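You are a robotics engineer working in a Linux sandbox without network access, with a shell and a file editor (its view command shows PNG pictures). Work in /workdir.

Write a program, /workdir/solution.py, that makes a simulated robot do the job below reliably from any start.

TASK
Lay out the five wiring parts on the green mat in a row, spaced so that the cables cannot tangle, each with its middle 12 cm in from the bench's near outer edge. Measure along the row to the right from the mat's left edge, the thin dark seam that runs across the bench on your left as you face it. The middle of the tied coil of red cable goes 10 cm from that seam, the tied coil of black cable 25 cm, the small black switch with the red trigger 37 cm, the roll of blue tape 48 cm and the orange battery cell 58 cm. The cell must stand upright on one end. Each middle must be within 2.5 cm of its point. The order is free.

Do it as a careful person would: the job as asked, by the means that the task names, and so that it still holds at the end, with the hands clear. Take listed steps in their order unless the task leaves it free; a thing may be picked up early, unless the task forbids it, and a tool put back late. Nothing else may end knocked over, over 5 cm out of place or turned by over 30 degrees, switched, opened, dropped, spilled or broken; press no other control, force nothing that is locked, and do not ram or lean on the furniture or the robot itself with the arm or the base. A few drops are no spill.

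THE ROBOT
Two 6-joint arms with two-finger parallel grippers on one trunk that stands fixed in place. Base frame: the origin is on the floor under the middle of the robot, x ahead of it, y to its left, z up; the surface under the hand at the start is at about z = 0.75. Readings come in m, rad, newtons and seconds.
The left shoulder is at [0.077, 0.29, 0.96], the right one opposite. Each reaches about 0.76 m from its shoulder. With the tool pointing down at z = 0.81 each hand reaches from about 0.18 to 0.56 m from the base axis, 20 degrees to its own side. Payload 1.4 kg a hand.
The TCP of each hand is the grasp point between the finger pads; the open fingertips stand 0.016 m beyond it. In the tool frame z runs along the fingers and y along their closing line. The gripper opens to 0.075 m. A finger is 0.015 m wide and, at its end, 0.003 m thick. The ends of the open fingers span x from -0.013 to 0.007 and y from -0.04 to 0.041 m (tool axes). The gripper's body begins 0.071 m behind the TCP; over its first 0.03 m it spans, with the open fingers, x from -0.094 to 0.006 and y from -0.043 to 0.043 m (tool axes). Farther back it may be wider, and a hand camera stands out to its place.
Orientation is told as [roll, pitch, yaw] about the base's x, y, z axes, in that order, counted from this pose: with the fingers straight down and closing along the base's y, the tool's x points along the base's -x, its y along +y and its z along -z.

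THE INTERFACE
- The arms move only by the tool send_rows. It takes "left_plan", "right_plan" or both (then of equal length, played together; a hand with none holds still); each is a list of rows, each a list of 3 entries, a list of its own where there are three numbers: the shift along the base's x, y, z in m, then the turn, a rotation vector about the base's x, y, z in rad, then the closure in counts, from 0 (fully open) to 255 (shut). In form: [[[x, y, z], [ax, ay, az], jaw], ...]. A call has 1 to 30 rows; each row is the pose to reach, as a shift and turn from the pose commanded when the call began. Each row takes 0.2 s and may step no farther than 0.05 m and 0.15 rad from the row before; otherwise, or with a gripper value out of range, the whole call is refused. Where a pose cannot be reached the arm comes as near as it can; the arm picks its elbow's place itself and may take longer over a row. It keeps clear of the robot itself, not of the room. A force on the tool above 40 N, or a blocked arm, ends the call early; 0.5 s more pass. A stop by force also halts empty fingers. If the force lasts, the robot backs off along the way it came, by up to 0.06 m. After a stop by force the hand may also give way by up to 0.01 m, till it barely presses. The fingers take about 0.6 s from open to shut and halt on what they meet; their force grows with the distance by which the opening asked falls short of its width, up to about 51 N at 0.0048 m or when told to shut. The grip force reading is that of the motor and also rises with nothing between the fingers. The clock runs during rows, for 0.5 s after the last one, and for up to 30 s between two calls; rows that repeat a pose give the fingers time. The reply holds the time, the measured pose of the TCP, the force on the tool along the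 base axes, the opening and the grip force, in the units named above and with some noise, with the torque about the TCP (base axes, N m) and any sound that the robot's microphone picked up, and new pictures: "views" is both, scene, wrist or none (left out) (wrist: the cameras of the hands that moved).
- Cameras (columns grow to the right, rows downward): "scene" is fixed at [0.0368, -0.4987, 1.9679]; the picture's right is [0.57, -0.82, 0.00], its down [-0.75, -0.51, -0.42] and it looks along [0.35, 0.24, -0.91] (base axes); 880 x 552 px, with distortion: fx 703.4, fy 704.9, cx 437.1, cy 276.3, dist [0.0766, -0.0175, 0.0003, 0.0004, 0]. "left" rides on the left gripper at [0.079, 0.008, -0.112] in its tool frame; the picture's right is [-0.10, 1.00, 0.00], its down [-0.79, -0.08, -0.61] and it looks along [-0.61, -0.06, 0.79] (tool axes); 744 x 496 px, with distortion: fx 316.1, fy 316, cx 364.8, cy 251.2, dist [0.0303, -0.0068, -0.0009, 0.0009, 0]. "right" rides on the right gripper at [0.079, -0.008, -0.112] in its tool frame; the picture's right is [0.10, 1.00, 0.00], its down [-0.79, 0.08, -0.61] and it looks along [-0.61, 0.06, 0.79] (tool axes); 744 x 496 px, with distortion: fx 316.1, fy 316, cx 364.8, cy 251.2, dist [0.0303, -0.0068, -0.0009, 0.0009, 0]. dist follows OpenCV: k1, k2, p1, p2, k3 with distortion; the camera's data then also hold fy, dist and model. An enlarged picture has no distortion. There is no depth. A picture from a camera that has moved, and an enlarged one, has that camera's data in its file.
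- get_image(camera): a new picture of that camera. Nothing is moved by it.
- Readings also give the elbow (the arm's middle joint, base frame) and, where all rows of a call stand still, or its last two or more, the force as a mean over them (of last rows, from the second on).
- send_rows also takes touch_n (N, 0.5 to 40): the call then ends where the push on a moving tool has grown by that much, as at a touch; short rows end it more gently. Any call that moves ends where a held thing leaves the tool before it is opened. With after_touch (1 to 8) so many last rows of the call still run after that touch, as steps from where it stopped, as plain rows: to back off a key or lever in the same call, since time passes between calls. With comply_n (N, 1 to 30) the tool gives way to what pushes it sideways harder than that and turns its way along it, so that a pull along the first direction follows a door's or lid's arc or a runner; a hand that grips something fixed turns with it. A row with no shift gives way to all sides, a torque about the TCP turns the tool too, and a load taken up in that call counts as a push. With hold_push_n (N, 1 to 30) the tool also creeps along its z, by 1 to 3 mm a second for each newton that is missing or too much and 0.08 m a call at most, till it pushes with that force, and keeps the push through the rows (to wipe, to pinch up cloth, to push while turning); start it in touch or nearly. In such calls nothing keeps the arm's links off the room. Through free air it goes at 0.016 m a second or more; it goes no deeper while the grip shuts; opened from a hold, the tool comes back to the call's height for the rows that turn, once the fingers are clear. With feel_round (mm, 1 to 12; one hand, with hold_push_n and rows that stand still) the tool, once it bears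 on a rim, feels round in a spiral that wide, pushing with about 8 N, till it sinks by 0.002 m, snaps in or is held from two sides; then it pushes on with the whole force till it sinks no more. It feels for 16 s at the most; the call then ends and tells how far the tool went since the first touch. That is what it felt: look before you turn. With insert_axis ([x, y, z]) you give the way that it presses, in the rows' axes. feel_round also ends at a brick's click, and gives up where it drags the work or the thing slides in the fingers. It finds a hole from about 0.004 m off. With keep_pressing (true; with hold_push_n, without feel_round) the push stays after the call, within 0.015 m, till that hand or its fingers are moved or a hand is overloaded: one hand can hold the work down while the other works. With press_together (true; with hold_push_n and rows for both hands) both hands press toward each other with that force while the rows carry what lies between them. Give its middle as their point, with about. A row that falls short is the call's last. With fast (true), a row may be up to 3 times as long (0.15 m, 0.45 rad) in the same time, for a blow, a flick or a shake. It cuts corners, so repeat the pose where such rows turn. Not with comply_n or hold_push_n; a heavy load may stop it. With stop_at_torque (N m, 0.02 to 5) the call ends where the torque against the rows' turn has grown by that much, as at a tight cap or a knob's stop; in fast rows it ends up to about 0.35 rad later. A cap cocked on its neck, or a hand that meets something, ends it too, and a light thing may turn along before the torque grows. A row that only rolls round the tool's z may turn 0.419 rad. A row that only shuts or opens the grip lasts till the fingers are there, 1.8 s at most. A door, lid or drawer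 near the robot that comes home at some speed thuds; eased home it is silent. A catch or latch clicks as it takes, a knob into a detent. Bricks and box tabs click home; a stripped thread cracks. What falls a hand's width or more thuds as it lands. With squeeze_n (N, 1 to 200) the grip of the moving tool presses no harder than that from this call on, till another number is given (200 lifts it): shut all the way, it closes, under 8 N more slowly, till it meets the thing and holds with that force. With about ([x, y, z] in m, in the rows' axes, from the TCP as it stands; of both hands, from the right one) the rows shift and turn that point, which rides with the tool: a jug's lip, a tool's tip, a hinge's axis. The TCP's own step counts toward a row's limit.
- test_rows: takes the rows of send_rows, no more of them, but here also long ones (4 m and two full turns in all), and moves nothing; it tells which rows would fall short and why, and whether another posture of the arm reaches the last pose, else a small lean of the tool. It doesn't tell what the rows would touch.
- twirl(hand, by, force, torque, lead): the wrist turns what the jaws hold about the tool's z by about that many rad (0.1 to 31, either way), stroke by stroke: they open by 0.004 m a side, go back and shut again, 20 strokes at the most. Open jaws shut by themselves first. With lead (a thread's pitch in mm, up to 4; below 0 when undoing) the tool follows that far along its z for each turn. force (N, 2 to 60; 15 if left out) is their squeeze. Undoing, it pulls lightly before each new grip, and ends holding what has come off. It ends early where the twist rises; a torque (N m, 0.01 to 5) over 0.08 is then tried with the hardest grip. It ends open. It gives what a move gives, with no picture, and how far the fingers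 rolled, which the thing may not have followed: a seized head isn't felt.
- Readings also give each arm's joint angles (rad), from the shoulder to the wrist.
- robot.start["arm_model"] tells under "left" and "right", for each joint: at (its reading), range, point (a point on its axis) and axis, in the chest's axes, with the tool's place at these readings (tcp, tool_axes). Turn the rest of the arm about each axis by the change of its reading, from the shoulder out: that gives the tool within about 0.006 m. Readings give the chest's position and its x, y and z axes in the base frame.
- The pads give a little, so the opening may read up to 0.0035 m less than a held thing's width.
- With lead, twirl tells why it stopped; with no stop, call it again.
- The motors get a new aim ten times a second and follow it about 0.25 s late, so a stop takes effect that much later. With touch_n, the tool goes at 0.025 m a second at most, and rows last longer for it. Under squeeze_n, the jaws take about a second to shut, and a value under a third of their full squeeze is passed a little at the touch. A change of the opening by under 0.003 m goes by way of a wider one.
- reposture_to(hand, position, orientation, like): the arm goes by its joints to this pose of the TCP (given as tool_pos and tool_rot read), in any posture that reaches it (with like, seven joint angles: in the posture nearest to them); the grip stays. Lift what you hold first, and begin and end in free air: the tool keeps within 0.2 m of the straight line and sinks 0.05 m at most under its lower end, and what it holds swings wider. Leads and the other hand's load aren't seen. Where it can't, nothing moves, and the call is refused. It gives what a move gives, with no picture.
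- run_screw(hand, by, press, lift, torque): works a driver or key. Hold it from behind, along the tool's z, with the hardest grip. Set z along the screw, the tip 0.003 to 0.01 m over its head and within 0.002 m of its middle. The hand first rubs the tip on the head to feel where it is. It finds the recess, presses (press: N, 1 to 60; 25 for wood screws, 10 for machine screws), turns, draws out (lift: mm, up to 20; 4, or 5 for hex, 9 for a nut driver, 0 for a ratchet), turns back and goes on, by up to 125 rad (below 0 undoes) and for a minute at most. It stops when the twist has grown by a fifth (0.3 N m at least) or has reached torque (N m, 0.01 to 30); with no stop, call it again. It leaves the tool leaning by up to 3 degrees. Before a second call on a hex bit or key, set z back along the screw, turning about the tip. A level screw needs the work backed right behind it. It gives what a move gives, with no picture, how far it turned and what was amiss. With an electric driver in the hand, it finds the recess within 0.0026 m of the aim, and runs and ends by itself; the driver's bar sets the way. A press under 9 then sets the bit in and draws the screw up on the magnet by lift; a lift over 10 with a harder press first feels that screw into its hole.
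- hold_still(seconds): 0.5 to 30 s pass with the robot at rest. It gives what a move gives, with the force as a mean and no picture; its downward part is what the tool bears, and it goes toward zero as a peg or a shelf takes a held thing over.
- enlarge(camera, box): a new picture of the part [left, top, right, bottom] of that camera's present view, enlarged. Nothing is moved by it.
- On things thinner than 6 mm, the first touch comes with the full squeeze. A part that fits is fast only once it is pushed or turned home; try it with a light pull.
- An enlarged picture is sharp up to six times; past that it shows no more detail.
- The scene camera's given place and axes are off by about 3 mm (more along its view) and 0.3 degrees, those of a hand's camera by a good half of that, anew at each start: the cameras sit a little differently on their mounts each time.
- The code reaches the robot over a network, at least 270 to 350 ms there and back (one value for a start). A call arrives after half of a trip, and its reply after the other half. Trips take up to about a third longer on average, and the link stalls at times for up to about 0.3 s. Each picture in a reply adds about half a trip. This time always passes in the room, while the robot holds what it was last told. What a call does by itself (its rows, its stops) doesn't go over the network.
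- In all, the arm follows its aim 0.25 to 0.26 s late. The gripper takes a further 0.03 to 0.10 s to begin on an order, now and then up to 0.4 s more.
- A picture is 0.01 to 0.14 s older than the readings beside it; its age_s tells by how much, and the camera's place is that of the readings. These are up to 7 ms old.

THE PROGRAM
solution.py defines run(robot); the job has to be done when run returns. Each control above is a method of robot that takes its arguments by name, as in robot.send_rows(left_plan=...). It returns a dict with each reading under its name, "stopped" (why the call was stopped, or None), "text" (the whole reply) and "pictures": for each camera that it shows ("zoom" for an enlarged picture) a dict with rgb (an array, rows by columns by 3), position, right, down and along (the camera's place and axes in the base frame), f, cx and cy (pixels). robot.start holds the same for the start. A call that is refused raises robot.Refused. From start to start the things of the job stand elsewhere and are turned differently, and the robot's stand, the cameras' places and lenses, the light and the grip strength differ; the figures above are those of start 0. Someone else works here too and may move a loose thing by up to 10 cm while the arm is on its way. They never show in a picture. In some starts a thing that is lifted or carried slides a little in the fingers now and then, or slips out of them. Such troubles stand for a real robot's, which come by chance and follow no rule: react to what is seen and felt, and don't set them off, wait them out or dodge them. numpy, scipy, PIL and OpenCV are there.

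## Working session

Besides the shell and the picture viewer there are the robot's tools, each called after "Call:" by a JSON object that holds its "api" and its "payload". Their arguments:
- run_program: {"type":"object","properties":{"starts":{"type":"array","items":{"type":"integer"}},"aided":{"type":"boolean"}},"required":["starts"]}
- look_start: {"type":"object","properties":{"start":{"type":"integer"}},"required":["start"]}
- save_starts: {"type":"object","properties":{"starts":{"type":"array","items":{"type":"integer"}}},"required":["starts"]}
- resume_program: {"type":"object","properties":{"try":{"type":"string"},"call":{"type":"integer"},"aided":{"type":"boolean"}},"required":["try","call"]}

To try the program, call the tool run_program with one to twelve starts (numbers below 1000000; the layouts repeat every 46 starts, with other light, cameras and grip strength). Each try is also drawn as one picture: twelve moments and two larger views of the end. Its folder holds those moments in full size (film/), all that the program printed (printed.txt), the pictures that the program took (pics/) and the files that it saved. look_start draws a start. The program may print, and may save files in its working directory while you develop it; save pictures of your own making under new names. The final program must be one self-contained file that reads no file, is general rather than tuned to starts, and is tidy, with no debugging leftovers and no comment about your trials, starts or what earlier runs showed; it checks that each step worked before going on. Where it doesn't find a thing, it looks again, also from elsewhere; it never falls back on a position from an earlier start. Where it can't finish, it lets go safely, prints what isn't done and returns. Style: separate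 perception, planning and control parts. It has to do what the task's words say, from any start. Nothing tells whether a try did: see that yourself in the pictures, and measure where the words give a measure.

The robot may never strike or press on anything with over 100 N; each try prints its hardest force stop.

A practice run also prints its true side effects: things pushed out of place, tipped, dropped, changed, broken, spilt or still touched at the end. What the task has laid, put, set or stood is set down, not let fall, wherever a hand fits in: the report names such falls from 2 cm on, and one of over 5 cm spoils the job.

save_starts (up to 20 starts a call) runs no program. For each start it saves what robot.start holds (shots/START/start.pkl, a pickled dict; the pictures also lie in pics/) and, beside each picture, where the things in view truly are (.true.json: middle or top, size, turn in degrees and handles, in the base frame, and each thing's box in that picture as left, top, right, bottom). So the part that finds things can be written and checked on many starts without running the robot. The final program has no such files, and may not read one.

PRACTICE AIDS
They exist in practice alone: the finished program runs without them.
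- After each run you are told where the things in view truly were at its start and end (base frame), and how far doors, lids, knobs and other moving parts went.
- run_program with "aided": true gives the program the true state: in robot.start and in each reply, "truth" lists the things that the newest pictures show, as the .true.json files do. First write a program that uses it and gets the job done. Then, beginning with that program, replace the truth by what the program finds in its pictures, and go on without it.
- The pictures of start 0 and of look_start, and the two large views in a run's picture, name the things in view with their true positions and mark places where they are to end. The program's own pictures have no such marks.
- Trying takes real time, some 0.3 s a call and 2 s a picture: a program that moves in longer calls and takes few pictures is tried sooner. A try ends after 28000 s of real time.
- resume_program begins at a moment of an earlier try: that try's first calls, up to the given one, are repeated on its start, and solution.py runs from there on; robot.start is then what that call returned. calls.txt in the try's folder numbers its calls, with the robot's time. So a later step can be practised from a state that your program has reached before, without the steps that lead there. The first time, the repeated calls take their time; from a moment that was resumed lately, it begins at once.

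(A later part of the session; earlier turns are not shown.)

```bash
cd /workdir/dev; cat head.py kinematics.py perception.py
```

```text
from dataclasses import dataclass, field
from itertools import product

import cv2
import numpy as np
from scipy.ndimage import distance_transform_edt, map_coordinates, uniform_filter1d
from scipy.spatial import cKDTree
from scipy.spatial.transform import Rotation

HANDS = ("left", "right")
MAT_Z = 0.75
UP = np.array([0.0, 0.0, 1.0])
DOWN_POSE = np.diag([-1.0, 1.0, -1.0])

# ----------------------------------------------------------------------------
# Small geometry helpers
# ----------------------------------------------------------------------------


def unit(vectors):
    vectors = np.asarray(vectors, float)
    return vectors / np.maximum(np.linalg.norm(vectors, axis=-1, keepdims=True), 1e-12)


def ramp(values, zero, one):
    return np.clip((values - zero) / (one - zero), 0, 1)


def wrap(angle, period=2 * np.pi):
    return (angle + period / 2) % period - period / 2


def heading_of(vectors):
    return np.arctan2(vectors[..., 1], vectors[..., 0])


def yaw_matrix(angle):
    c, s = np.cos(angle), np.sin(angle)
    return np.array([[c, -s, 0], [s, c, 0], [0, 0, 1.0]])


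def make_pose(place, axes=np.eye(3)):
    """One or many poses as 4 x 4 matrices."""
    place, axes = np.asarray(place, float), np.asarray(axes, float)
    pose = np.zeros(np.broadcast_shapes(place.shape[:-1], axes.shape[:-2]) + (4, 4))
    pose[..., :3, :3], pose[..., :3, 3], pose[..., 3, 3] = axes, place, 1
    return pose


def shifted(pose, shift):
    return make_pose(pose[..., :3, 3] + shift, pose[..., :3, :3])


def transform(pose, points):
    return points @ np.swapaxes(pose[..., :3, :3], -1, -2) + pose[..., None, :3, 3]


def rotation(vector):
    vector = np.asarray(vector, float)
    return Rotation.from_rotvec(vector.reshape(-1, 3)).as_matrix().reshape(vector.shape + (3,))


def pose_step(start, end):
    """The shift and the rotation vector that lead from one pose to another."""
    return end[:3, 3] - start[:3, 3], Rotation.from_matrix(end[:3, :3] @ start[:3, :3].T).as_rotvec()


def signed_angle(a, b, axis):
    return np.arctan2(np.sum(np.cross(a, b) * axis, -1), np.sum(a * b, -1))


def frame_along(direction, down):
    """Camera axes (as columns) that look along a direction."""
    z = unit(direction)
    x = unit(np.cross(down, z))
    return np.stack([x, np.cross(z, x), z], 1)


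def meet_height(origin, through, height):
    """Where the line from origin through a point reaches a height."""
    return origin + (through - origin) * (height - origin[2]) / (through[2] - origin[2])


def round_kernel(diameter):
    size = int(diameter) | 1
    return cv2.getStructuringElement(cv2.MORPH_ELLIPSE, (size, size))


def climb(score, start, steps, rounds=5):
    """Maximise a score by pattern search with halving steps."""
    best, steps = np.array(start, float), np.array(steps, float)
    top = score(best)
    for _ in range(rounds):
        for _ in range(6):
            before = top
            for move in np.diag(steps)[steps != 0]:
                for trial in (best + move, best - move):
                    value = score(trial)
                    if value > top:
                        best, top = trial, value
                        break
            if top == before:
                break
        steps = steps / 2
    return best


def box(*ranges):
    """All combinations of the given values, one to a row."""
    return np.array(list(product(*ranges)), float)


def disc(radius, height, corners=16):
    angles = np.linspace(0, 2 * np.pi, corners, endpoint=False)
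    return np.stack([radius * np.cos(angles), radius * np.sin(angles), np.full(corners, float(height))], 1)


def ellipse(a, b, angles):
    """Points of a level ellipse and the outward normals there."""
    c, s, zero = np.cos(angles), np.sin(angles), np.zeros_like(angles)
    return np.stack([a * c, b * s, zero], -1), unit(np.stack([b * c, a * s, zero], -1))


# ----------------------------------------------------------------------------
# The job: the parts, their points and the bench's landmarks
# ----------------------------------------------------------------------------

ROW_DEPTH = 0.12
CELL_RADIUS = 0.009
BEAD_RADIUS = 0.009
TRIGGER = np.array([0.033, 0.003, 0.0])

# Bench coordinates start where the seam meets the near edge: x goes in, y to the left. The seam itself doesn't
# show in the cameras, so it is placed from the three loops of green wire that are fixed beside it.
LOOPS = np.array([(0.264, 0.104, 0.002), (0.138, 0.193, 0.002), (0.275, 0.257, 0.002)])
LOOP_DIAMETER = 0.105
# Other things, such as stacks of circuit boards, stand in this rear part of the bench.
REAR_CELL = 0.002
REAR_XS, REAR_YS = np.arange(0.335, 0.56, REAR_CELL), np.arange(-0.9, 0.3, REAR_CELL)
CLUTTER_HEIGHT = 0.056
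COLOURED, BODY, LABEL = 1, 2, 3


@dataclass
class Layer:
    """Convex pieces of a part that are painted alike; depth_point sets the order of painting."""
    paint: int
    pieces: np.ndarray
    depth_point: tuple = (0.0, 0.0, 0.0)


@dataclass(eq=False)
class Part:
    name: str
    from_seam: float        # its point in the row
    height: float
    radius: float           # how far it reaches out from its middle
    colour: str
    spot_size: float        # the size of its coloured patch
    layers: list            # its shape for matching
    beads: np.ndarray       # its shape for keeping clear
    grip_width: float
    opening: float          # of the fingers, on their way down to it
    wall: tuple = None      # of a ring: the half axes of the wall's middle line
    directed: bool = False
    labelled: bool = False
    topples: bool = False

    def centre_height(self, lying):
        return CELL_RADIUS if lying else self.height / 2


def part_axes(yaw, lying):
    """A part's own axes; a lying cell has its top end along the yaw."""
    return yaw_matrix(yaw) @ np.array([[0, 0, 1.0], [0, 1, 0], [-1, 0, 0]]) if lying else yaw_matrix(yaw)


def is_lying(pose):
    return bool(abs(pose[2, 2]) < 0.25)


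def coil_layers(a, b):
    points, normals = ellipse(a, b, np.linspace(0, 2 * np.pi, 21))
    section = np.array([(out * side, up * end) for out, up in ((0.0062, 0.008), (0.002, 0.0125))
                        for side in (-1, 1) for end in (-1, 1)])
    rings = points[:, None] + normals[:, None] * section[:, :1] + UP * section[:, 1:]
    return [Layer(COLOURED, np.concatenate([rings[:-1], rings[1:]], 1))]


def drum_layers(radius, height, bare_radius):
    """A coloured cylinder whose ends are bare in the middle."""
    ends = [Layer(0, disc(bare_radius, z)[None], (0, 0, z)) for z in (-height / 2, height / 2)]
    return [Layer(COLOURED, np.vstack([disc(radius, -height / 2), disc(radius, height / 2)])[None])] + ends


def ring_beads(a, b, heights):
    points = ellipse(a, b, np.linspace(0, 2 * np.pi, 36, endpoint=False))[0]
    return np.vstack([points + UP * height for height in heights])


SWITCH_BEADS = np.vstack([box((-0.009, 0, 0.009), (-0.013, -0.004, 0.004, 0.013), (0.001,)),
                          TRIGGER + box((-0.01, 0), (-0.008, 0, 0.008), (0,))])
CELL_BEADS = box((0,), (0,), np.linspace(-0.0245, 0.0245, 9))
SWITCH_LAYERS = [
    Layer(BODY, box((-0.017, 0.017), (-0.021, 0.021), (-0.009, 0.009))[None]),
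    Layer(LABEL, box((-0.0124, 0.0084), (-0.0078, 0.017), (0.0102,))[None], (0, 0, 0.01)),
    Layer(COLOURED, TRIGGER + np.vstack([box((-0.0065, 0.0065), (-0.011, 0.011), (-0.003, 0.003)),
                                         box((-0.003, 0.003), (-0.015, 0.015), (-0.003, 0.003)),
                                         box((-0.003, 0.003), (-0.011, 0.011), (-0.0065, 0.0065))])[None], TRIGGER)]

RED = Part("red coil", 0.10, 0.030, 0.064, "red", 0.08, coil_layers(0.055, 0.028),
           ring_beads(0.055, 0.028, (-0.006, 0.006)), 0.018, 0.042, (0.055, 0.028), directed=True)
BLACK = Part("black coil", 0.25, 0.030, 0.057, "black", 0.075, coil_layers(0.048, 0.0255),
             ring_beads(0.048, 0.0255, (-0.006, 0.006)), 0.017, 0.04, (0.048, 0.0255), directed=True)
SWITCH = Part("switch", 0.37, 0.018, 0.042, "red", 0.018, SWITCH_LAYERS, SWITCH_BEADS, 0.042, 0.072,
              directed=True, labelled=True)
TAPE = Part("tape", 0.48, 0.020, 0.046, "blue", 0.08, drum_layers(0.045, 0.02, 0.032),
            ring_beads(0.0375, 0.0375, (0.001,)), 0.014, 0.044, (0.0375, 0.0375))
CELL = Part("cell", 0.58, 0.065, 0.034, "orange", 0.025, drum_layers(CELL_RADIUS, 0.065, 0.007), CELL_BEADS, 0.018, 0.062,
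            topples=True)
PARTS = (RED, BLACK, SWITCH, TAPE, CELL)


# ----------------------------------------------------------------------------
# Arm kinematics
# ----------------------------------------------------------------------------

JOINTS = [0, 1, 3, 4, 5, 6]
FULL_OPENING = 0.075
FINGERTIP = 0.016
# The gripper's body, the camera and its stalk as balls in the tool's frame.
HAND_BALLS = np.vstack([box((-0.066, -0.022), (-0.045, 0, 0.045), (-0.1,)), box((-0.044,), (-0.02, 0.02), (-0.14,)),
                        box((0.081,), (0,), (-0.116, -0.132)), box((0.02, 0.048), (0,), (-0.135,))])
HAND_RADII = np.array([0.03] * 6 + [0.04] * 2 + [0.022] * 4)
# The wrist and its motor as balls: ahead of the wrist's centre, along its link, and radius.
MOTOR_BALLS = np.array([(0, 0, 0.045), (0.045, -0.01, 0.042), (0.075, -0.014, 0.034), (0.075, 0.008, 0.034)])
LINK_RADIUS = 0.045


def tool_axes(heading, tilt, roll):
    """The tool's axes when it leans forward by tilt along a heading and is rolled about its length."""
    angles = np.stack(np.broadcast_arrays(heading, -np.asarray(tilt), roll), -1)
    return Rotation.from_euler("ZYZ", angles.reshape(-1, 3)).as_matrix().reshape(angles.shape + (3,)) @ DOWN_POSE


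def read_pose(reading, hand):
    axes = Rotation.from_euler("xyz", reading[f"{hand}_tool_rot"]).as_matrix() @ DOWN_POSE
    return make_pose(reading[f"{hand}_tool_pos"], axes)


def read_joints(reading, hand):
    return np.array(reading[f"{hand}_joint angles"])[JOINTS]


def finger_points(opening):
    """Points on the two fingers, which widen and thicken from their tips, in the tool's frame."""
    points = []
    for back in (0, 0.006, 0.012, 0.018, 0.025, 0.033, 0.043, 0.055, 0.07):
        thickness = np.interp(back, (0, 0.025, 0.071), (0.003, 0.008, 0.03))
        across = np.linspace(-0.008 - 0.75 * back, 0.006, 3 + int(back / 0.02))
        faces = np.array([0, thickness]) + opening / 2
        points.append(box(across, np.append(faces, -faces), (FINGERTIP - back,)))
    return np.vstack(points)


class Arm:
    """One arm: a turning base, three parallel joints, a wrist swing and a roll."""

    def __init__(self, model, chest):
        self.home, self.limits = np.array(model["at"])[JOINTS], np.array(model["range"])[JOINTS]
        self.points = transform(chest, np.array(model["point"])[JOINTS])
        self.axes = unit(np.array(model["axis"])[JOINTS] @ chest[:3, :3].T)
        self.tool = chest @ make_pose(model["tcp"], Rotation.from_matrix(np.transpose(model["tool_axes"])).as_matrix())
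        self.base, shoulder, elbow, wrist, swing, roll = self.points
        along = np.linalg.lstsq(self.axes[4:].T, roll - swing, rcond=None)[0][0]
        centre = swing + along * self.axes[4]
        self.centre_in_tool = (centre - self.tool[:3, 3]) @ self.tool[:3, :3]
        outward = unit((wrist - self.base) * [1, 1, 0])
        self.shoulder_out, self.shoulder_z = (shoulder - self.base) @ outward, shoulder[2]
        self.lengths = np.linalg.norm([elbow - shoulder, wrist - elbow, centre - wrist], axis=1)
        self.home_angles = self.link_angles(self.tool)[0]
        side = np.cross(UP, outward)
        senses = [UP, side, side, side, np.cross(side, centre - wrist), self.tool[:3, 2]]
        self.signs = np.sign(np.sum(self.axes * senses, 1))

    def links(self, joints):
        """How each link has moved from the model's posture."""
        turns = rotation((joints - self.home)[..., None] * self.axes)
        links = make_pose(self.points - np.einsum("...jab,jb->...ja", turns, self.points), turns)
        for joint in range(1, 6):
            links[..., joint, :, :] = links[..., joint - 1, :, :] @ links[..., joint, :, :]
        return links

    def forward(self, joints):
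        return self.links(joints)[..., -1, :, :] @ self.tool

    def levers(self, joints):
        """The lever of the hand's weight about each joint."""
        links = self.links(joints)
        axes = np.einsum("...jab,jb->...ja", links[..., :3, :3], self.axes)
        points = np.einsum("...jab,jb->...ja", links[..., :3, :3], self.points) + links[..., :3, 3]
        hand = transform(links[..., -1, :, :] @ self.tool, 0.7 * self.centre_in_tool[None])
        return np.sum(axes * np.cross(UP, hand - points), -1)

    def link_angles(self, poses):
        """Angles between the links, the stretch that is left, and shoulder, elbow, wrist and wrist centre."""
        centre, pointing = transform(poses, self.centre_in_tool[None])[..., 0, :], poses[..., :3, 2]
        outward = unit((centre - self.base) * [1, 1, 0])
        side = np.cross(UP, outward)
        last = unit(pointing - side * np.sum(pointing * side, -1, keepdims=True))
        shoulder = np.append(self.base[:2], self.shoulder_z) + outward * self.shoulder_out
        wrist = centre - self.lengths[2] * last
        span, chord = np.linalg.norm(wrist - shoulder, axis=-1, keepdims=True), unit(wrist - shoulder)
        upper_length, lower_length = self.lengths[:2]
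        rise = np.arccos(np.clip((upper_length ** 2 + span ** 2 - lower_length ** 2) / (2 * upper_length * span), -1, 1))
        upper = chord * np.cos(rise) - np.cross(side, chord) * np.sin(rise)
        elbow = shoulder + upper_length * upper
        lower, swing = unit(wrist - elbow), np.cross(side, last)
        angles = np.stack([heading_of(outward), signed_angle(UP, upper, side),
                           signed_angle(upper, lower, side), signed_angle(lower, last, side),
                           signed_angle(last, pointing, swing), signed_angle(swing, poses[..., :3, 0], pointing)], -1)
        return angles, upper_length + lower_length - span[..., 0], np.stack([shoulder, elbow, wrist, centre], -2)

    def balls(self, poses):
        """Centres and radii of balls that cover the arm, its wrist motor and its hand, without the fingers."""
        shoulder, elbow, wrist, centre = np.moveaxis(self.link_angles(poses)[2][..., None, :], -3, 0)
        shares = np.linspace(0, 1, 6)[:, None]
        last = unit(centre - wrist)
        ahead = np.cross(last, unit(np.cross(UP, centre - self.base)))
        motor = centre + MOTOR_BALLS[:, :1] * ahead + MOTOR_BALLS[:, 1:2] * last
        centres = [shoulder + shares * (elbow - shoulder), elbow + shares * (wrist - elbow), motor, transform(poses, HAND_BALLS)]
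        return np.concatenate(centres, -2), np.concatenate([np.full(12, LINK_RADIUS), MOTOR_BALLS[:, 2], HAND_RADII])

    def inverse(self, poses):
        """Joint angles for poses, and the stretch that is left there."""
        angles, stretch, _ = self.link_angles(poses)
< truncated lines 337-360 >
...3,
    }
    sharp_tint = g - (r + b) / 2
    r, g, b = cv2.split(cv2.GaussianBlur(rgb, (0, 0), 1.0))
    tint = g - (r + b) / 2
    mat = (tint > 0.15 * g + 2) & (usable > 0)
    mat_tint, mat_level = (float(np.median(tint[mat])), float(np.median(g[mat]))) if mat.sum() > 500 else (18., 60.)
    dark = ramp(np.maximum(np.maximum(r, g), b), mat_level, 0.75 * mat_level)
    maps["black"] = ramp(tint, 0.5 * mat_tint, 0.2 * mat_tint) * dark * ramp(warm, 0.25, 0.12) * (1 - maps["blue"])
    maps["mat"] = ramp(tint, 0.15 * mat_tint, 0.4 * mat_tint)
    maps["tint"] = sharp_tint / mat_tint
    return maps


class Picture:
    """A camera picture with its colour evidence and the camera's pose."""

    def __init__(self, camera, data, pose, hidden=()):
        self.rgb = np.asarray(data["rgb"])
        self.position, self.axes = pose[:3, 3], pose[:3, :3]
        self.lens = np.array([[data["f"], 0, data["cx"]], [0, data.get("fy", data["f"]), data["cy"]], [0, 0, 1.]])
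        self.distortion = np.array(data.get("dist", np.zeros(5)), float)
        self.usable = np.ones(self.rgb.shape[:2], np.float32)
        if camera in HANDS:
            outline = GRIPPER_OUTLINE if camera == "left" else GRIPPER_OUTLINE * [-1, 1] + [730, 0]
            cv2.fillPoly(self.usable, [outline.astype(np.int32)], 0)
        for centre, radius in hidden:
            self.hide_ball(centre, radius)
        self.maps = colour_maps(self.rgb, self.usable)

    def hide_ball(self, centre, radius):
        """Mark the pixels that a ball covers as unusable."""
        ray = centre - self.position
        if ray @ self.axes[:, 2] < max(0.4 * np.linalg.norm(ray), radius + 0.02):
            return
        rim = centre + disc(radius, 0) @ frame_along(ray, self.axes[:, 1]).T
        cv2.fillConvexPoly(self.usable, cv2.convexHull(self.project(rim).astype(np.int32)), 0)

    def project(self, points):
        local = (np.asarray(points, float) - self.position) @ self.axes
        depth = np.maximum(local[..., 2], 1e-6)
        x, y = np.clip(local[..., 0] / depth, -2, 2), np.clip(local[..., 1] / depth, -2, 2)
        r2 = np.minimum(x * x + y * y, 3)
        k1, k2, p1, p2, k3 = self.distortion
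        gain = 1 + r2 * (k1 + r2 * (k2 + r2 * k3))
        u = (x * gain + 2 * p1 * x * y + p2 * (r2 + 2 * x * x)) * self.lens[0, 0] + self.lens[0, 2]
        v = (y * gain + p1 * (r2 + 2 * y * y) + 2 * p2 * x * y) * self.lens[1, 1] + self.lens[1, 2]
        return np.stack([np.where(local[..., 2] > 0.01, u, -99), v], -1)

    def bearing(self, points):
        """Directions to points, in the camera's own axes."""
        return unit((np.asarray(points) - self.position) @ self.axes)

    def shows(self, points):
        """The share of the points that lie in the usable part of the picture."""
        return float(self.window(np.asarray(points)[None]).usable.mean())

    def window(self, points):
        return Window(self, self.project(points))

    def top_view(self, xs, ys, height):
        x, y = np.meshgrid(xs, ys, indexing="ij")
        return self.window(np.stack([x, y, np.full_like(x, height)], -1))


class Window:
    """A picture's maps, resampled at a grid of pixels."""

    def __init__(self, picture, pixels):
        self.picture = picture
        self.u, self.v = np.moveaxis(pixels, -1, 0).astype(np.float32)
        self.usable = self.resample(picture.usable)

    def resample(self, image):
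        return cv2.remap(image, self.u, self.v, cv2.INTER_LINEAR)

    def __getitem__(self, name):
        return self.resample(self.picture.maps[name])


@dataclass
class Sighting:
    """A part as one picture shows it."""
    centre: np.ndarray
    yaw: float
    lying: bool
    quality: float
    visible: float
    scale: float

    @property
    def good(self):
        return self.quality > 0.55 and self.visible > 0.55 and 0.75 < self.scale < 1.3


class Matcher:
    """Fits a part's drawn outline to one picture, near a given place."""

    SIZE = 128

    def __init__(self, picture, part, place, lying=False):
        self.picture, self.part, self.lying = picture, part, lying
        self.start = np.array([place[0], place[1], MAT_Z + part.centre_height(lying)])
        ray = self.start - picture.position
        self.axes = frame_along(ray, picture.axes[:, 1])
        self.focal = self.SIZE / 2 * np.linalg.norm(ray) / (1.5 * part.radius)
        u, v = np.meshgrid(*[(np.arange(self.SIZE) - self.SIZE / 2) / self.focal] * 2)
        self.view = picture.window(picture.position + np.stack([u, v, np.ones_like(u)], -1) @ self.axes.T)
        self.colour = self.view[part.colour] * self.view.usable
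        self.gain = cv2.GaussianBlur(self.colour - 0.5 * self.view.usable, (0, 0), 0.8)
        self.light, self.mat = self.view["light"], self.view["mat"]

    def centre(self, guess):
        ray = self.axes @ [guess[0], guess[1], 0] + self.start - self.picture.position
        return self.picture.position + ray * (self.start[2] - self.picture.position[2]) / min(ray[2], -1e-3)

    def draw(self, guess):
        """Paint the part at a guess (two shifts across the view, yaw, scale), far pieces first."""
        turn = part_axes(guess[2], self.lying) * guess[3]
        offset = self.centre(guess) - self.picture.position
        layers = sorted(self.part.layers, key=lambda layer: -np.linalg.norm(turn @ layer.depth_point + offset))
        canvas = np.zeros((self.SIZE, self.SIZE), np.uint8)
        for layer in layers:
            local = (layer.pieces @ turn.T + offset) @ self.axes
            pixels = local[..., :2] / np.maximum(local[..., 2:], 0.01) * self.focal + self.SIZE / 2
            for piece in np.round(pixels * 16).astype(np.int32):
                cv2.fillConvexPoly(canvas, cv2.convexHull(piece), layer.paint, cv2.LINE_8, 4)
        return canvas

    def overlap(self, canvas):
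        """Intersection over union of the part's colour, as drawn and as seen."""
        drawn = (canvas == COLOURED).astype(np.uint8)
        both = float((self.colour * drawn).sum())
        around = float((self.colour * cv2.dilate(drawn, np.ones((11, 11)))).sum())
        return both / (float((drawn * self.view.usable).sum()) + around - both + 1e-6)

    def label_match(self, canvas):
        """How well a pale label on a dark body, neither of them green, explains the picture."""
        body = (canvas >= BODY) & (self.view.usable > 0.5)
        label = canvas[body] == LABEL
        if not 10 < label.sum() < body.sum() - 10:
            return 0.0
        light = self.light[body]
        contrast = (light[label].mean() - light.mean()) * np.sqrt(label.mean() / (1 - label.mean()))
        return float(contrast / (light.std() + 3) - 0.4 * self.mat[body].mean())

    def score(self, guess):
        canvas = self.draw(guess)
        if self.part.labelled:
            return 0.4 * self.overlap(canvas) + 0.6 * self.label_match(canvas)
        return cv2.sumElems(self.gain * canvas)[0]

    def fit(self, yaws):
        """Best match, starting from the best of the given yaws."""
        directed = self.part.directed or self.lying
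        guess = max(([0, 0, yaw, 1] for yaw in (yaws if directed else [0.0])), key=self.score)
        guess = climb(self.score, guess, [0.006, 0.006, 0.2 * directed, 0.06])
        canvas = self.draw(guess)
        quality = self.score(guess) if self.part.labelled else self.overlap(canvas)
        visible = float(((canvas > 0) * self.view.usable).sum()) / max(np.count_nonzero(canvas), 1)
        return Sighting(self.centre(guess), guess[2], self.lying, quality, visible, guess[3])


def colour_spots(picture, part, xs, ys, count=3):
    """Places where a patch of the part's colour and of about its size stands out in the top view."""
    view = picture.top_view(xs, ys, MAT_Z + part.centre_height(False))
    colour = view[part.colour] * view.usable
    cell = xs[1] - xs[0]
    width = part.spot_size / cell
    response = cv2.GaussianBlur(colour, (0, 0), 0.4 * width) - 0.9 * cv2.GaussianBlur(colour, (0, 0), 0.8 * width)
    spots = []
    for _ in range(count):
        _, peak, _, (j, i) = cv2.minMaxLoc(response)
        if peak < 0.06:
            break
        spots.append(np.array([xs[i], ys[j]]))
        cv2.circle(response, (j, i), int(max(0.6 * width, 0.03 / cell)), 0, -1)
    return spots


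def match_at(picture, part, spot):
    """Fit the part to the patch of its colour at a spot."""
    if part.labelled:
        trials = [(spot - (yaw_matrix(yaw) @ TRIGGER)[:2], yaw) for yaw in np.arange(0, 2 * np.pi, np.pi / 10)]
        place, yaw = max(trials, key=lambda t: Matcher(picture, part, t[0]).score([0, 0, t[1], 1]))
        return Matcher(picture, part, place).fit([yaw])
    yaws = np.arange(0, np.pi, np.pi / 8)
    found = Matcher(picture, part, spot).fit(yaws)
    if np.linalg.norm(found.centre[:2] - spot) > 0.012:
        found = Matcher(picture, part, found.centre).fit(yaws)
    if part.topples:
        fallen = Matcher(picture, part, meet_height(picture.position, found.centre, MAT_Z + CELL_RADIUS), True)
        fallen = fallen.fit(yaws)
        if fallen.good and fallen.quality > found.quality + 0.08:
            return fallen
    return found


def find_part(picture, part, xs, ys, allowed=lambda sighting: True):
    """The best sighting of a part in the region spanned by xs and ys, or None."""
    best = None
    for spot in colour_spots(picture, part, xs, ys):
        found = match_at(picture, part, spot)
        if found.good and allowed(found) and (best is None or found.quality > best.quality):
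            best = found
            if best.quality > 0.72:
                break
    return best


def find_cell_top(picture, centre, yaw):
    """The heading of a lying cell's top end, which alone has a white ring; None if neither end shows well."""
    axis = yaw_matrix(yaw)[:, 0]
    axis = axis * np.sign(axis @ (picture.position - centre))
    end = centre + axis * CELL.height / 2
    ray = picture.position - end
    if np.linalg.norm(ray) > 0.32 or axis @ unit(ray) < 0.3 or picture.shows(end + disc(0.012, 0)) < 0.95:
        return None
    middles = box(np.arange(-0.004, 0.0045, 0.001), np.arange(-0.012, 0.0125, 0.001), (0,))
    samples = middles[:, None] + np.vstack([disc(0.0055, 0, 8), disc(0.0015, 0, 4)])
    view = picture.window(end + samples @ np.stack([np.cross(UP, axis), UP, axis]))
    pale = view.resample(picture.rgb.min(-1).astype(np.float32))
    contrast = (pale[:, :8].min(1) - pale[:, 8:].mean(1)) / (pale[:, :8].mean(1) + 10)
    return heading_of(axis if contrast.max() > 0.33 else -axis)


def find_edge(picture, near, far):
    """Two points of the bench's near outer edge, where its pale strip ends, or None."""
    cell = 0.001
    xs, ys = np.arange(near - 0.08, far + 0.08, cell), np.arange(-0.8, 0.8, 0.008)
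    view = picture.top_view(xs, ys, MAT_Z)
    light, mat = np.log(view["light"] + 15), view["mat"]

    def band(image, start, end):
        """Mean over the rows from start to end, counted from each row."""
        return np.roll(uniform_filter1d(image, end - start, axis=0), -(start + end) // 2, 0)

    x, y = np.meshgrid(xs, ys, indexing="ij")
    distance = np.sqrt((x - picture.position[0]) ** 2 + (y - picture.position[1]) ** 2 +
                       (MAT_Z - picture.position[2]) ** 2)
    whole = (band(view.usable, -12, 26) > 0.99) & (distance < 0.0026 * picture.lens[0, 0])
    step = band(light, 0, 4) - band(light, -4, 0)
    strip = np.minimum(band(light, 3, 9) - band(light, -10, -4), 0.35 + band(light, 3, 9) - band(light, 18, 26))
    evidence = ramp(strip, 0.2, 0.6) * whole * (0.5 + band(mat, 18, 50) - band(mat, -30, -6))
    evidence[:30], evidence[-50:] = 0, 0

    columns = np.arange(len(ys))
    best = (0, None)
    for slope in np.arange(-0.2, 0.2, 0.005):
        shear = np.float32([[1, 0, 0], [slope * 0.008 / cell, 1, slope * ys[0] / cell]])
        votes = cv2.warpAffine(evidence.astype(np.float32), shear, evidence.shape[::-1],
                               flags=cv2.WARP_INVERSE_MAP | cv2.INTER_LINEAR).sum(1)
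        if votes.max() > best[0]:
            best = (votes.max(), votes.argmax() + slope * ys / cell)
    if best[0] < 15:
        return None
    rows = np.clip(np.round(best[1]).astype(int), 8, len(xs) - 9)
    columns = columns[evidence[rows, columns] > 0.3]
    around = rows[columns][None] + np.arange(-7, 8)[:, None]
    x = xs[rows[columns] - 7 + step[around, columns].argmax(0)] - cell / 2
    y = ys[columns]
    keep = np.ones(len(x), bool)
    for tolerance in (0.005, 0.003, 0.002):
        if keep.sum() < 12:
            return None
        line = np.polyfit(y[keep], x[keep], 1)
        keep = np.abs(np.polyval(line, y) - x) < tolerance
    if keep.sum() < 12:
        return None
    ends = np.percentile(y[keep], [15, 85])
    return np.stack([np.polyval(line, ends), ends, [MAT_Z, MAT_Z]], 1)


def find_loops(picture, xs, ys):
    """Middles of the flat loops of green wire that are wholly in view."""
    cell = xs[1] - xs[0]
    view = picture.top_view(xs, ys, MAT_Z + 0.002)
    ridge = cv2.morphologyEx(view["tint"], cv2.MORPH_TOPHAT, round_kernel(0.014 / cell))
    wire = ((ridge > 0.4) & (view["tint"] > 1.0) & (view.usable > 0.9)).astype(np.uint8)
    wire = cv2.morphologyEx(wire, cv2.MORPH_CLOSE, round_kernel(0.02 / cell))
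    wire = cv2.morphologyEx(wire, cv2.MORPH_OPEN, round_kernel(0.006 / cell))
    covered = np.maximum(1 - view.usable, np.maximum(view["red"], view["black"]))
    loops = []
    for contour in cv2.findContours(wire, cv2.RETR_EXTERNAL, cv2.CHAIN_APPROX_SIMPLE)[0]:
        hull = cv2.convexHull(contour)
        moments = cv2.moments(hull)
        diameter = 2 * cell * np.sqrt(moments["m00"] / np.pi)
        if not 0.75 * LOOP_DIAMETER < diameter < 1.3 * LOOP_DIAMETER:
            continue
        j, i = moments["m10"] / moments["m00"], moments["m01"] / moments["m00"]
        area = cv2.dilate(cv2.fillConvexPoly(np.zeros_like(wire), hull, 1), round_kernel(0.008 / cell))
        roundness = diameter / cell / 2 / cv2.minEnclosingCircle(hull)[1]
        at_border = area[0].any() or area[-1].any() or area[:, 0].any() or area[:, -1].any()
        if roundness > 0.8 and not at_border and covered[area > 0].mean() < 0.03:
            loops.append(np.array([xs[0] + i * cell, ys[0] + j * cell, MAT_Z + 0.002]))
    return loops


def find_bare_mat(picture, points, cell):
    """For a grid of points on the mat: where the picture shows them sharply enough, and where it shows them smooth."""
    view = picture.window(points)
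    light = np.log(cv2.GaussianBlur(view["light"], (0, 0), 0.001 / cell) + 25)
    detail = light - cv2.GaussianBlur(light, (0, 0), 0.003 / cell)
    rough = np.sqrt(cv2.GaussianBlur(detail ** 2, (0, 0), 0.004 / cell)) > 0.022
    near = np.linalg.norm(points - picture.position, axis=-1) < 0.002 * picture.lens[0, 0]
    shown = near & (cv2.erode(view.usable, round_kernel(0.02 / cell)) > 0.99)
    return shown, shown & ~rough & (view["orange"] + view["black"] < 0.5)
```

```bash
cd /workdir/dev; tail -n 12 kinematics.py; head -n 24 perception.py; cat estimation.py world.py
```

```text
        last = unit(centre - wrist)
        ahead = np.cross(last, unit(np.cross(UP, centre - self.base)))
        motor = centre + MOTOR_BALLS[:, :1] * ahead + MOTOR_BALLS[:, 1:2] * last
        centres = [shoulder + shares * (elbow - shoulder), elbow + shares * (wrist - elbow), motor, transform(poses, HAND_BALLS)]
        return np.concatenate(centres, -2), np.concatenate([np.full(12, LINK_RADIUS), MOTOR_BALLS[:, 2], HAND_RADII])

    def inverse(self, poses):
        """Joint angles for poses, and the stretch that is left there."""
        angles, stretch, _ = self.link_angles(poses)
        return self.home + self.signs * wrap(angles - self.home_angles), stretch


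# ----------------------------------------------------------------------------
# Perception
# ----------------------------------------------------------------------------

# Pixels that the open gripper may cover in the left hand's camera; the right one sees it mirrored.
GRIPPER_OUTLINE = np.array([
    (278, 205), (297, 226), (297, 385), (362, 385), (362, 345), (450, 338), (436, 225), (446, 190), (458, 192),
    (492, 230), (582, 292), (645, 362), (560, 496), (195, 496), (120, 358), (150, 326), (246, 246)])


def colour_maps(rgb, usable):
    """Per-pixel evidence, 0 to 1, for each part's colour; also lightness and green tint."""
    rgb = rgb.astype(np.float32)
    r, g, b = cv2.split(cv2.GaussianBlur(rgb, (0, 0), 0.7))
    warm = (r - np.maximum(g, b)) / (r + 25)
    yellow = (g - b) / (np.abs(r - b) + 8)
    maps = {
        "red": ramp(warm, 0.2, 0.42) * ramp(yellow, 0.2, 0.1),
        "orange": ramp((r - b) / (r + 25), 0.3, 0.55) * ramp(yellow, 0.12, 0.22) * ramp(yellow, 0.72, 0.6),
        "blue": ramp((b - np.maximum(g, r)) / (b + 12), 0.12, 0.28),
        "light": (r + g + b) / 3,
    }
    sharp_tint = g - (r + b) / 2
    r, g, b = cv2.split(cv2.GaussianBlur(rgb, (0, 0), 1.0))
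# ----------------------------------------------------------------------------
# Estimation: the arms' and cameras' errors, the bench and the parts, from all pictures together
# ----------------------------------------------------------------------------

# Expected value and spread of each group of unknowns.
PRIORS = {("scene", "mount"): (0, [0.003, 0.003, 0.008, 0.005, 0.005, 0.005]), "bench": ([0.3, 0.35, 0], [0.2, 0.5, 0.1])}
for _hand in HANDS:
    PRIORS[_hand, "joints"] = (0, [0.015, 0.015, 0.015, 0.045, 0.045, 0.045])
    PRIORS[_hand, "sag"] = ([0, 0.022, 0, 0.02, 0, 0], [1e-4, 0.01, 0.015, 0.03, 0.02, 1e-4])
    PRIORS[_hand, "shift"] = (0, [0.008, 0.008, 0.008])
    PRIORS[_hand, "mount"] = ([0, 0, -0.002, -0.003, 0, 0], [0.0015, 0.0015, 0.003, 0.004, 0.003, 0.003])


@dataclass
class Shot:
    """Where a camera was said to be: in the tool's frame with the arm's joints, or in the base frame."""
    camera: str
    mount: np.ndarray
    joints: np.ndarray = None


@dataclass
class Bearing:
    """The direction in which a shot shows a target: a spot's number, ("loop", number) or "edge"."""
    shot: int
    target: object
    direction: np.ndarray
    spread: float


class Calibration:
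    """A robust least-squares fit of all unknowns to all bearings."""

    def __init__(self, arms):
        self.arms, self.shots, self.bearings, self.heights = arms, [], [], []
        self.slots, self.mean, self.spread, self.values = {}, np.zeros(0), np.zeros(0), np.zeros(0)
        for key, (mean, spread) in PRIORS.items():
            self.add_unknown(key, mean, spread)

    def add_unknown(self, key, mean, spread):
        mean = np.zeros(len(spread)) + mean
        self.slots[key] = slice(len(self.values), len(self.values) + len(mean))
        self.mean, self.values = np.append(self.mean, mean), np.append(self.values, mean)
        self.spread = np.append(self.spread, spread)

    def __getitem__(self, key):
        return self.values[self.slots[key]]

    def add_spot(self, centre):
        """Start a place at which a part rests; gives its number."""
        self.add_unknown(len(self.heights), centre[:2], [0.2, 0.2])
        self.heights.append(centre[2])
        return len(self.heights) - 1

    def spot(self, number):
        return np.append(self[number], self.heights[number])

    @property
    def bench(self):
        x, y, yaw = self["bench"]
        return make_pose([x, y, MAT_Z], yaw_matrix(yaw))

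    def joint_errors(self, hand, joints):
        arm = self.arms[hand]
        return self[hand, "joints"] + self[hand, "sag"] * (arm.levers(joints) - arm.levers(arm.home))

    def base_shift(self, hand):
        arm = self.arms[hand]
        return self[hand, "shift"] + (arm.tool - arm.forward(arm.home + self[hand, "joints"]))[:3, 3]

    def true_pose(self, hand, joints):
        """Where the tool really is at these joint readings."""
        return shifted(self.arms[hand].forward(joints + self.joint_errors(hand, joints)), self.base_shift(hand))

    def joints_for(self, hand, poses):
        """The joint readings at which the tool really is at these poses, and the stretch left."""
        joints, stretch = self.arms[hand].inverse(shifted(poses, -self.base_shift(hand)))
        return joints - self.joint_errors(hand, joints - self[hand, "joints"]), stretch

    def camera_poses(self, shots):
        """The true poses of one camera's shots."""
        camera = shots[0].camera
        error = self[camera, "mount"]
        poses = np.array([shot.mount for shot in shots]) @ make_pose(error[:3], rotation(error[3:]))
        return self.true_pose(camera, np.array([shot.joints for shot in shots])) @ poses if camera in HANDS else poses

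    def misfits(self):
        """For each bearing, how far it is from the model's, in units of its spread."""
        poses = np.zeros((len(self.shots), 4, 4))
        for camera in {shot.camera for shot in self.shots}:
            numbers = [number for number, shot in enumerate(self.shots) if shot.camera == camera]
            poses[numbers] = self.camera_poses([self.shots[number] for number in numbers])
        bench = self.bench
        places = {number: self.spot(number) for number in range(len(self.heights))}
        places.update({("loop", number): place for number, place in enumerate(transform(bench, LOOPS))})
        places["edge"] = bench[:3, 3]
        poses = poses[[bearing.shot for bearing in self.bearings]]
        seen = np.einsum("nab,nb->na", poses[:, :3, :3], [bearing.direction for bearing in self.bearings])
        rays = np.array([places[bearing.target] for bearing in self.bearings]) - poses[:, :3, 3]
        normals = unit(np.cross(bench[:3, 1], rays))
        on_edge = np.array([[bearing.target == "edge"] for bearing in self.bearings])
        errors = np.where(on_edge, normals * np.sum(normals * seen, 1, keepdims=True), unit(rays) - seen)
        return errors / [[bearing.spread] for bearing in self.bearings]

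    def solve(self, tolerances=(2.5, 2.5)):
        """Gauss-Newton steps; a bearing counts the less the farther it is beyond the step's tolerance."""
        for tolerance in tolerances if self.bearings else ():
            misfits = self.misfits()
            weights = 1 / np.sqrt(1 + np.sum(misfits ** 2, 1, keepdims=True) / tolerance ** 2)
            slopes = np.zeros((misfits.size, len(self.values)))
            for index in range(len(self.values)):
                self.values[index] += 1e-5
                slopes[:, index] = (weights * (self.misfits() - misfits)).ravel() / 1e-5
                self.values[index] -= 1e-5
            normal = slopes.T @ slopes + np.diag(self.spread ** -2.0)
            gradient = slopes.T @ (weights * misfits).ravel() + (self.values - self.mean) / self.spread ** 2
            self.values -= np.linalg.solve(normal, gradient)


@dataclass
class Rest:
    """How a part is believed to rest: at which spot, turned how, and whether a picture has shown it there."""
    spot: int
    yaw: float
    lying: bool
    seen: bool = True
    ends_told: bool = False


def largest_cluster(points, radius):
    """Which of the points lie around the one that has the most neighbours."""
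    points = np.asarray(points)
    near = np.linalg.norm(points[:, None] - points, axis=-1) < radius
    return near[near.sum(1).argmax()]


class World:
    """What the pictures so far tell about the robot, the bench and the parts."""

    def __init__(self, start):
        chest = make_pose(start["chest position"], np.transpose(start["chest axes"]))
        self.arms = {hand: Arm(start["arm_model"][hand], chest) for hand in HANDS}
        self.calibration = Calibration(self.arms)
        self.rests = {}
        self.bench_found = False
        self.bare_votes = np.zeros((len(REAR_XS), len(REAR_YS)), int)
        self.clutter_distance = np.zeros(self.bare_votes.shape)

    def pose_of(self, part):
        rest = self.rests[part]
        return make_pose(self.calibration.spot(rest.spot), part_axes(rest.yaw, rest.lying))

    def layout(self):
        return {part: self.pose_of(part) for part in self.rests}

    def point_of(self, part):
        """Where the part's middle belongs."""
        return transform(self.calibration.bench, np.array([[ROW_DEPTH, -part.from_seam, part.height / 2]]))[0]

    def nearest_base(self, place):
        return min((arm.base for arm in self.arms.values()), key=lambda base: np.linalg.norm((base - place)[:2]))

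    def miss(self, part):
        """How far the part is from its point; endless if it is lost or lies on its side."""
        if part not in self.rests or self.rests[part].lying:
            return np.inf
        return float(np.linalg.norm((self.pose_of(part)[:3, 3] - self.point_of(part))[:2]))

    def map_clutter(self, pictures):
        """Note what the pictures show of the rear; whatever is neither bare mat nor beside a part is clutter."""
        grid = transform(self.calibration.bench, box(REAR_XS, REAR_YS, (0,))).reshape(self.bare_votes.shape + (3,))
        for picture in pictures:
            shown, bare = find_bare_mat(picture, grid, REAR_CELL)
            self.bare_votes += 3 * bare - shown
        for part, pose in self.layout().items():
            beads = transform(pose, part.beads) * [1, 1, 0] + MAT_Z * UP
            self.bare_votes[cKDTree(beads).query(grid, distance_upper_bound=0.04)[0] < 0.032] = 1000
        clutter = cv2.morphologyEx((self.bare_votes <= 0).astype(np.uint8), cv2.MORPH_OPEN, round_kernel(0.016 / REAR_CELL))
        self.clutter_distance = distance_transform_edt(1 - clutter) * REAR_CELL

    def expect(self, part, pose):
        """Note where the part should now be, till a picture shows it."""
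        lying = part.topples and is_lying(pose)
        spot = self.calibration.add_spot(np.append(pose[:2, 3], MAT_Z + part.centre_height(lying)))
        self.rests[part] = Rest(spot, heading_of(pose[:3, 1]) - np.pi / 2, lying, seen=False, ends_told=lying)

    def develop(self, reading, camera):
        """The shot and the picture of one camera in a reading, placed by the present calibration."""
        data = reading["pictures"][camera]
        axes = Rotation.from_matrix(np.stack([data["right"], data["down"], data["along"]], 1)).as_matrix()
        shot = Shot(camera, make_pose(data["position"], axes))
        if camera in HANDS:
            shot = Shot(camera, np.linalg.inv(read_pose(reading, camera)) @ shot.mount, read_joints(reading, camera))
        hidden = [ball for hand in HANDS if hand != camera
                  for ball in zip(*self.arms[hand].balls(self.calibration.true_pose(hand, read_joints(reading, hand))))]
        return shot, Picture(camera, data, self.calibration.camera_poses([shot])[0], hidden)

    def record(self, number, picture, target, place, blur):
        """Add a bearing; blur is how well the target's place is defined."""
        spread = np.hypot(0.002, blur / np.linalg.norm(place - picture.position))
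        self.calibration.bearings.append(Bearing(number, target, picture.bearing(place), spread))

    def search(self, picture, part, slack):
        """Look for a part on the whole mat; slack allows for the camera's error."""
        edge, depth = self.calibration["bench"][0], 0.54 if part.wall else 0.42
        xs, ys = np.arange(edge - 0.04 - slack, edge + depth + 0.04 + slack, 0.003), np.arange(-0.68, 0.58, 0.003)
        return find_part(picture, part, xs, ys, lambda found: -slack < found.centre[0] - edge < depth + slack)

    def survey(self, views):
        """Start afresh from (reading, camera) pairs: a rough pass, then a fine one with the cameras corrected."""
        self.calibration = Calibration(self.arms)
        for slack, tolerances in ((0.08, (100, 30, 10, 5, 2.5)), (0.02, (10, 5, 2.5))):
            shots, pictures = zip(*[self.develop(*view) for view in views])
            self.calibration.shots, self.calibration.bearings, self.rests = list(shots), [], {}
            edges = self.survey_edge(pictures, slack)
            for part in PARTS:
                self.survey_part(pictures, part, slack)
            self.calibration.solve(tolerances)
        self.bench_found = edges >= 2 and self.survey_loops([self.develop(*view)[1] for view in views])
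        self.calibration.solve((5, 2.5, 2.5))
        if self.bench_found:
            self.map_clutter([self.develop(*view)[1] for view in views])

    def survey_part(self, pictures, part, slack):
        sightings = [(number, self.search(picture, part, slack)) for number, picture in enumerate(pictures)]
        sightings = [(number, found) for number, found in sightings if found]
        if not sightings:
            return
        agreeing = largest_cluster([found.centre[:2] for _, found in sightings], slack + 0.01)
        sightings = [sighting for sighting, agrees in zip(sightings, agreeing) if agrees]
        if len(sightings) < 2:
            return
        best = max((found for _, found in sightings), key=lambda found: found.quality * found.visible)
        self.rests[part] = Rest(self.calibration.add_spot(best.centre), best.yaw, best.lying)
        for number, found in sightings:
            if found.lying == best.lying:
                self.record(number, pictures[number], self.rests[part].spot, found.centre, 0.001)

    def survey_edge(self, pictures, slack):
        """Record the near edge; gives the number of pictures that agree on it."""
        edge = self.calibration["bench"][0]
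        lines = [(number, find_edge(picture, edge - slack, edge + slack)) for number, picture in enumerate(pictures)]
        lines = [(number, line) for number, line in lines if line is not None]
        if not lines:
            return 0
        agreeing = largest_cluster([line.mean(0)[:1] for _, line in lines], slack + 0.01)
        for (number, line), agrees in zip(lines, agreeing):
            for point in line if agrees else ():
                self.record(number, pictures[number], "edge", point, 0.0015)
        self.calibration["bench"][0] = np.median([line[:, 0] for _, line in lines])
        return int(agreeing.sum())

    def survey_loops(self, pictures):
        """Record the wire loops, if at least two of them agree on where the seam is."""
        bench = self.calibration.bench
        xs, ys = np.arange(bench[0, 3], bench[0, 3] + 0.42, 0.0015), np.arange(0.1, 0.95, 0.0015)
        votes = []
        for number, picture in enumerate(pictures):
            for place in find_loops(picture, xs, ys):
                for loop, corner in enumerate(transform(np.linalg.inv(bench), place[None]) - LOOPS):
                    if abs(corner[0]) < 0.02:
                        votes.append((corner[1], number, loop, place))
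        groups = [[vote for vote in votes if abs(vote[0] - other[0]) < 0.02] for other in votes]
        best = max(groups, key=lambda group: (len({vote[2] for vote in group}), len(group)), default=[])
        if len({vote[2] for vote in best}) < 2 or len(best) < 3:
            return False
        self.calibration["bench"][:2] += bench[:2, 1] * np.median([vote[0] for vote in best])
        for _, number, loop, place in best:
            self.record(number, pictures[number], ("loop", loop), place, 0.003)
        return True

    def update(self, reading, camera):
        """Take in one more picture; gives the parts that it shows."""
        shot, picture = self.develop(reading, camera)
        self.calibration.shots.append(shot)
        shown = set()
        for part in PARTS:
            found = self.recognise(picture, part)
            if found:
                rest = self.rests[part] = self.revised_rest(part, found, picture.position)
                if found.lying and (top := find_cell_top(picture, found.centre, found.yaw)) is not None:
                    rest.yaw, rest.ends_told = top, True
                self.record(len(self.calibration.shots) - 1, picture, rest.spot, found.centre, 0.001)
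                shown.add(part)
        self.calibration.solve()
        self.map_clutter([picture])
        return shown

    def revised_rest(self, part, found, viewpoint):
        """The part's rest after a sighting: the old one if they agree, else a new one."""
        rest = self.rests.get(part)
        if rest is None or rest.lying != found.lying:
            return Rest(self.calibration.add_spot(found.centre), found.yaw, found.lying)
        ray, shift = found.centre - viewpoint, self.pose_of(part)[:3, 3] - found.centre
        turn = wrap(found.yaw - rest.yaw, np.pi if found.lying else 2 * np.pi)
        ends_told = rest.ends_told and abs(turn) < 0.6 and np.linalg.norm(shift) < 0.05
        if not rest.seen or np.linalg.norm(np.cross(unit(ray), shift)) > 0.005 + 0.012 * np.linalg.norm(ray):
            return Rest(self.calibration.add_spot(found.centre), rest.yaw + turn, found.lying, ends_told=ends_told)
        return Rest(rest.spot, rest.yaw + turn * (np.linalg.norm(ray) < 0.3), rest.lying, ends_told=ends_told)

    def recognise(self, picture, part):
        """The part in a picture: where it is believed to be or, if that place is in view and empty, elsewhere."""
        if part not in self.rests:
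            return self.search(picture, part, 0.01)
        pose = self.pose_of(part)
        in_view = picture.shows(transform(pose, part.beads))
        if in_view < 0.6:
            return None
        xs, ys = (np.arange(middle - 0.12, middle + 0.12, 0.003) for middle in pose[:2, 3])
        found = find_part(picture, part, xs, ys, lambda near: np.linalg.norm(near.centre[:2] - pose[:2, 3]) < 0.04)
        return found or (self.search(picture, part, 0.01) if in_view > 0.9 else None)
```

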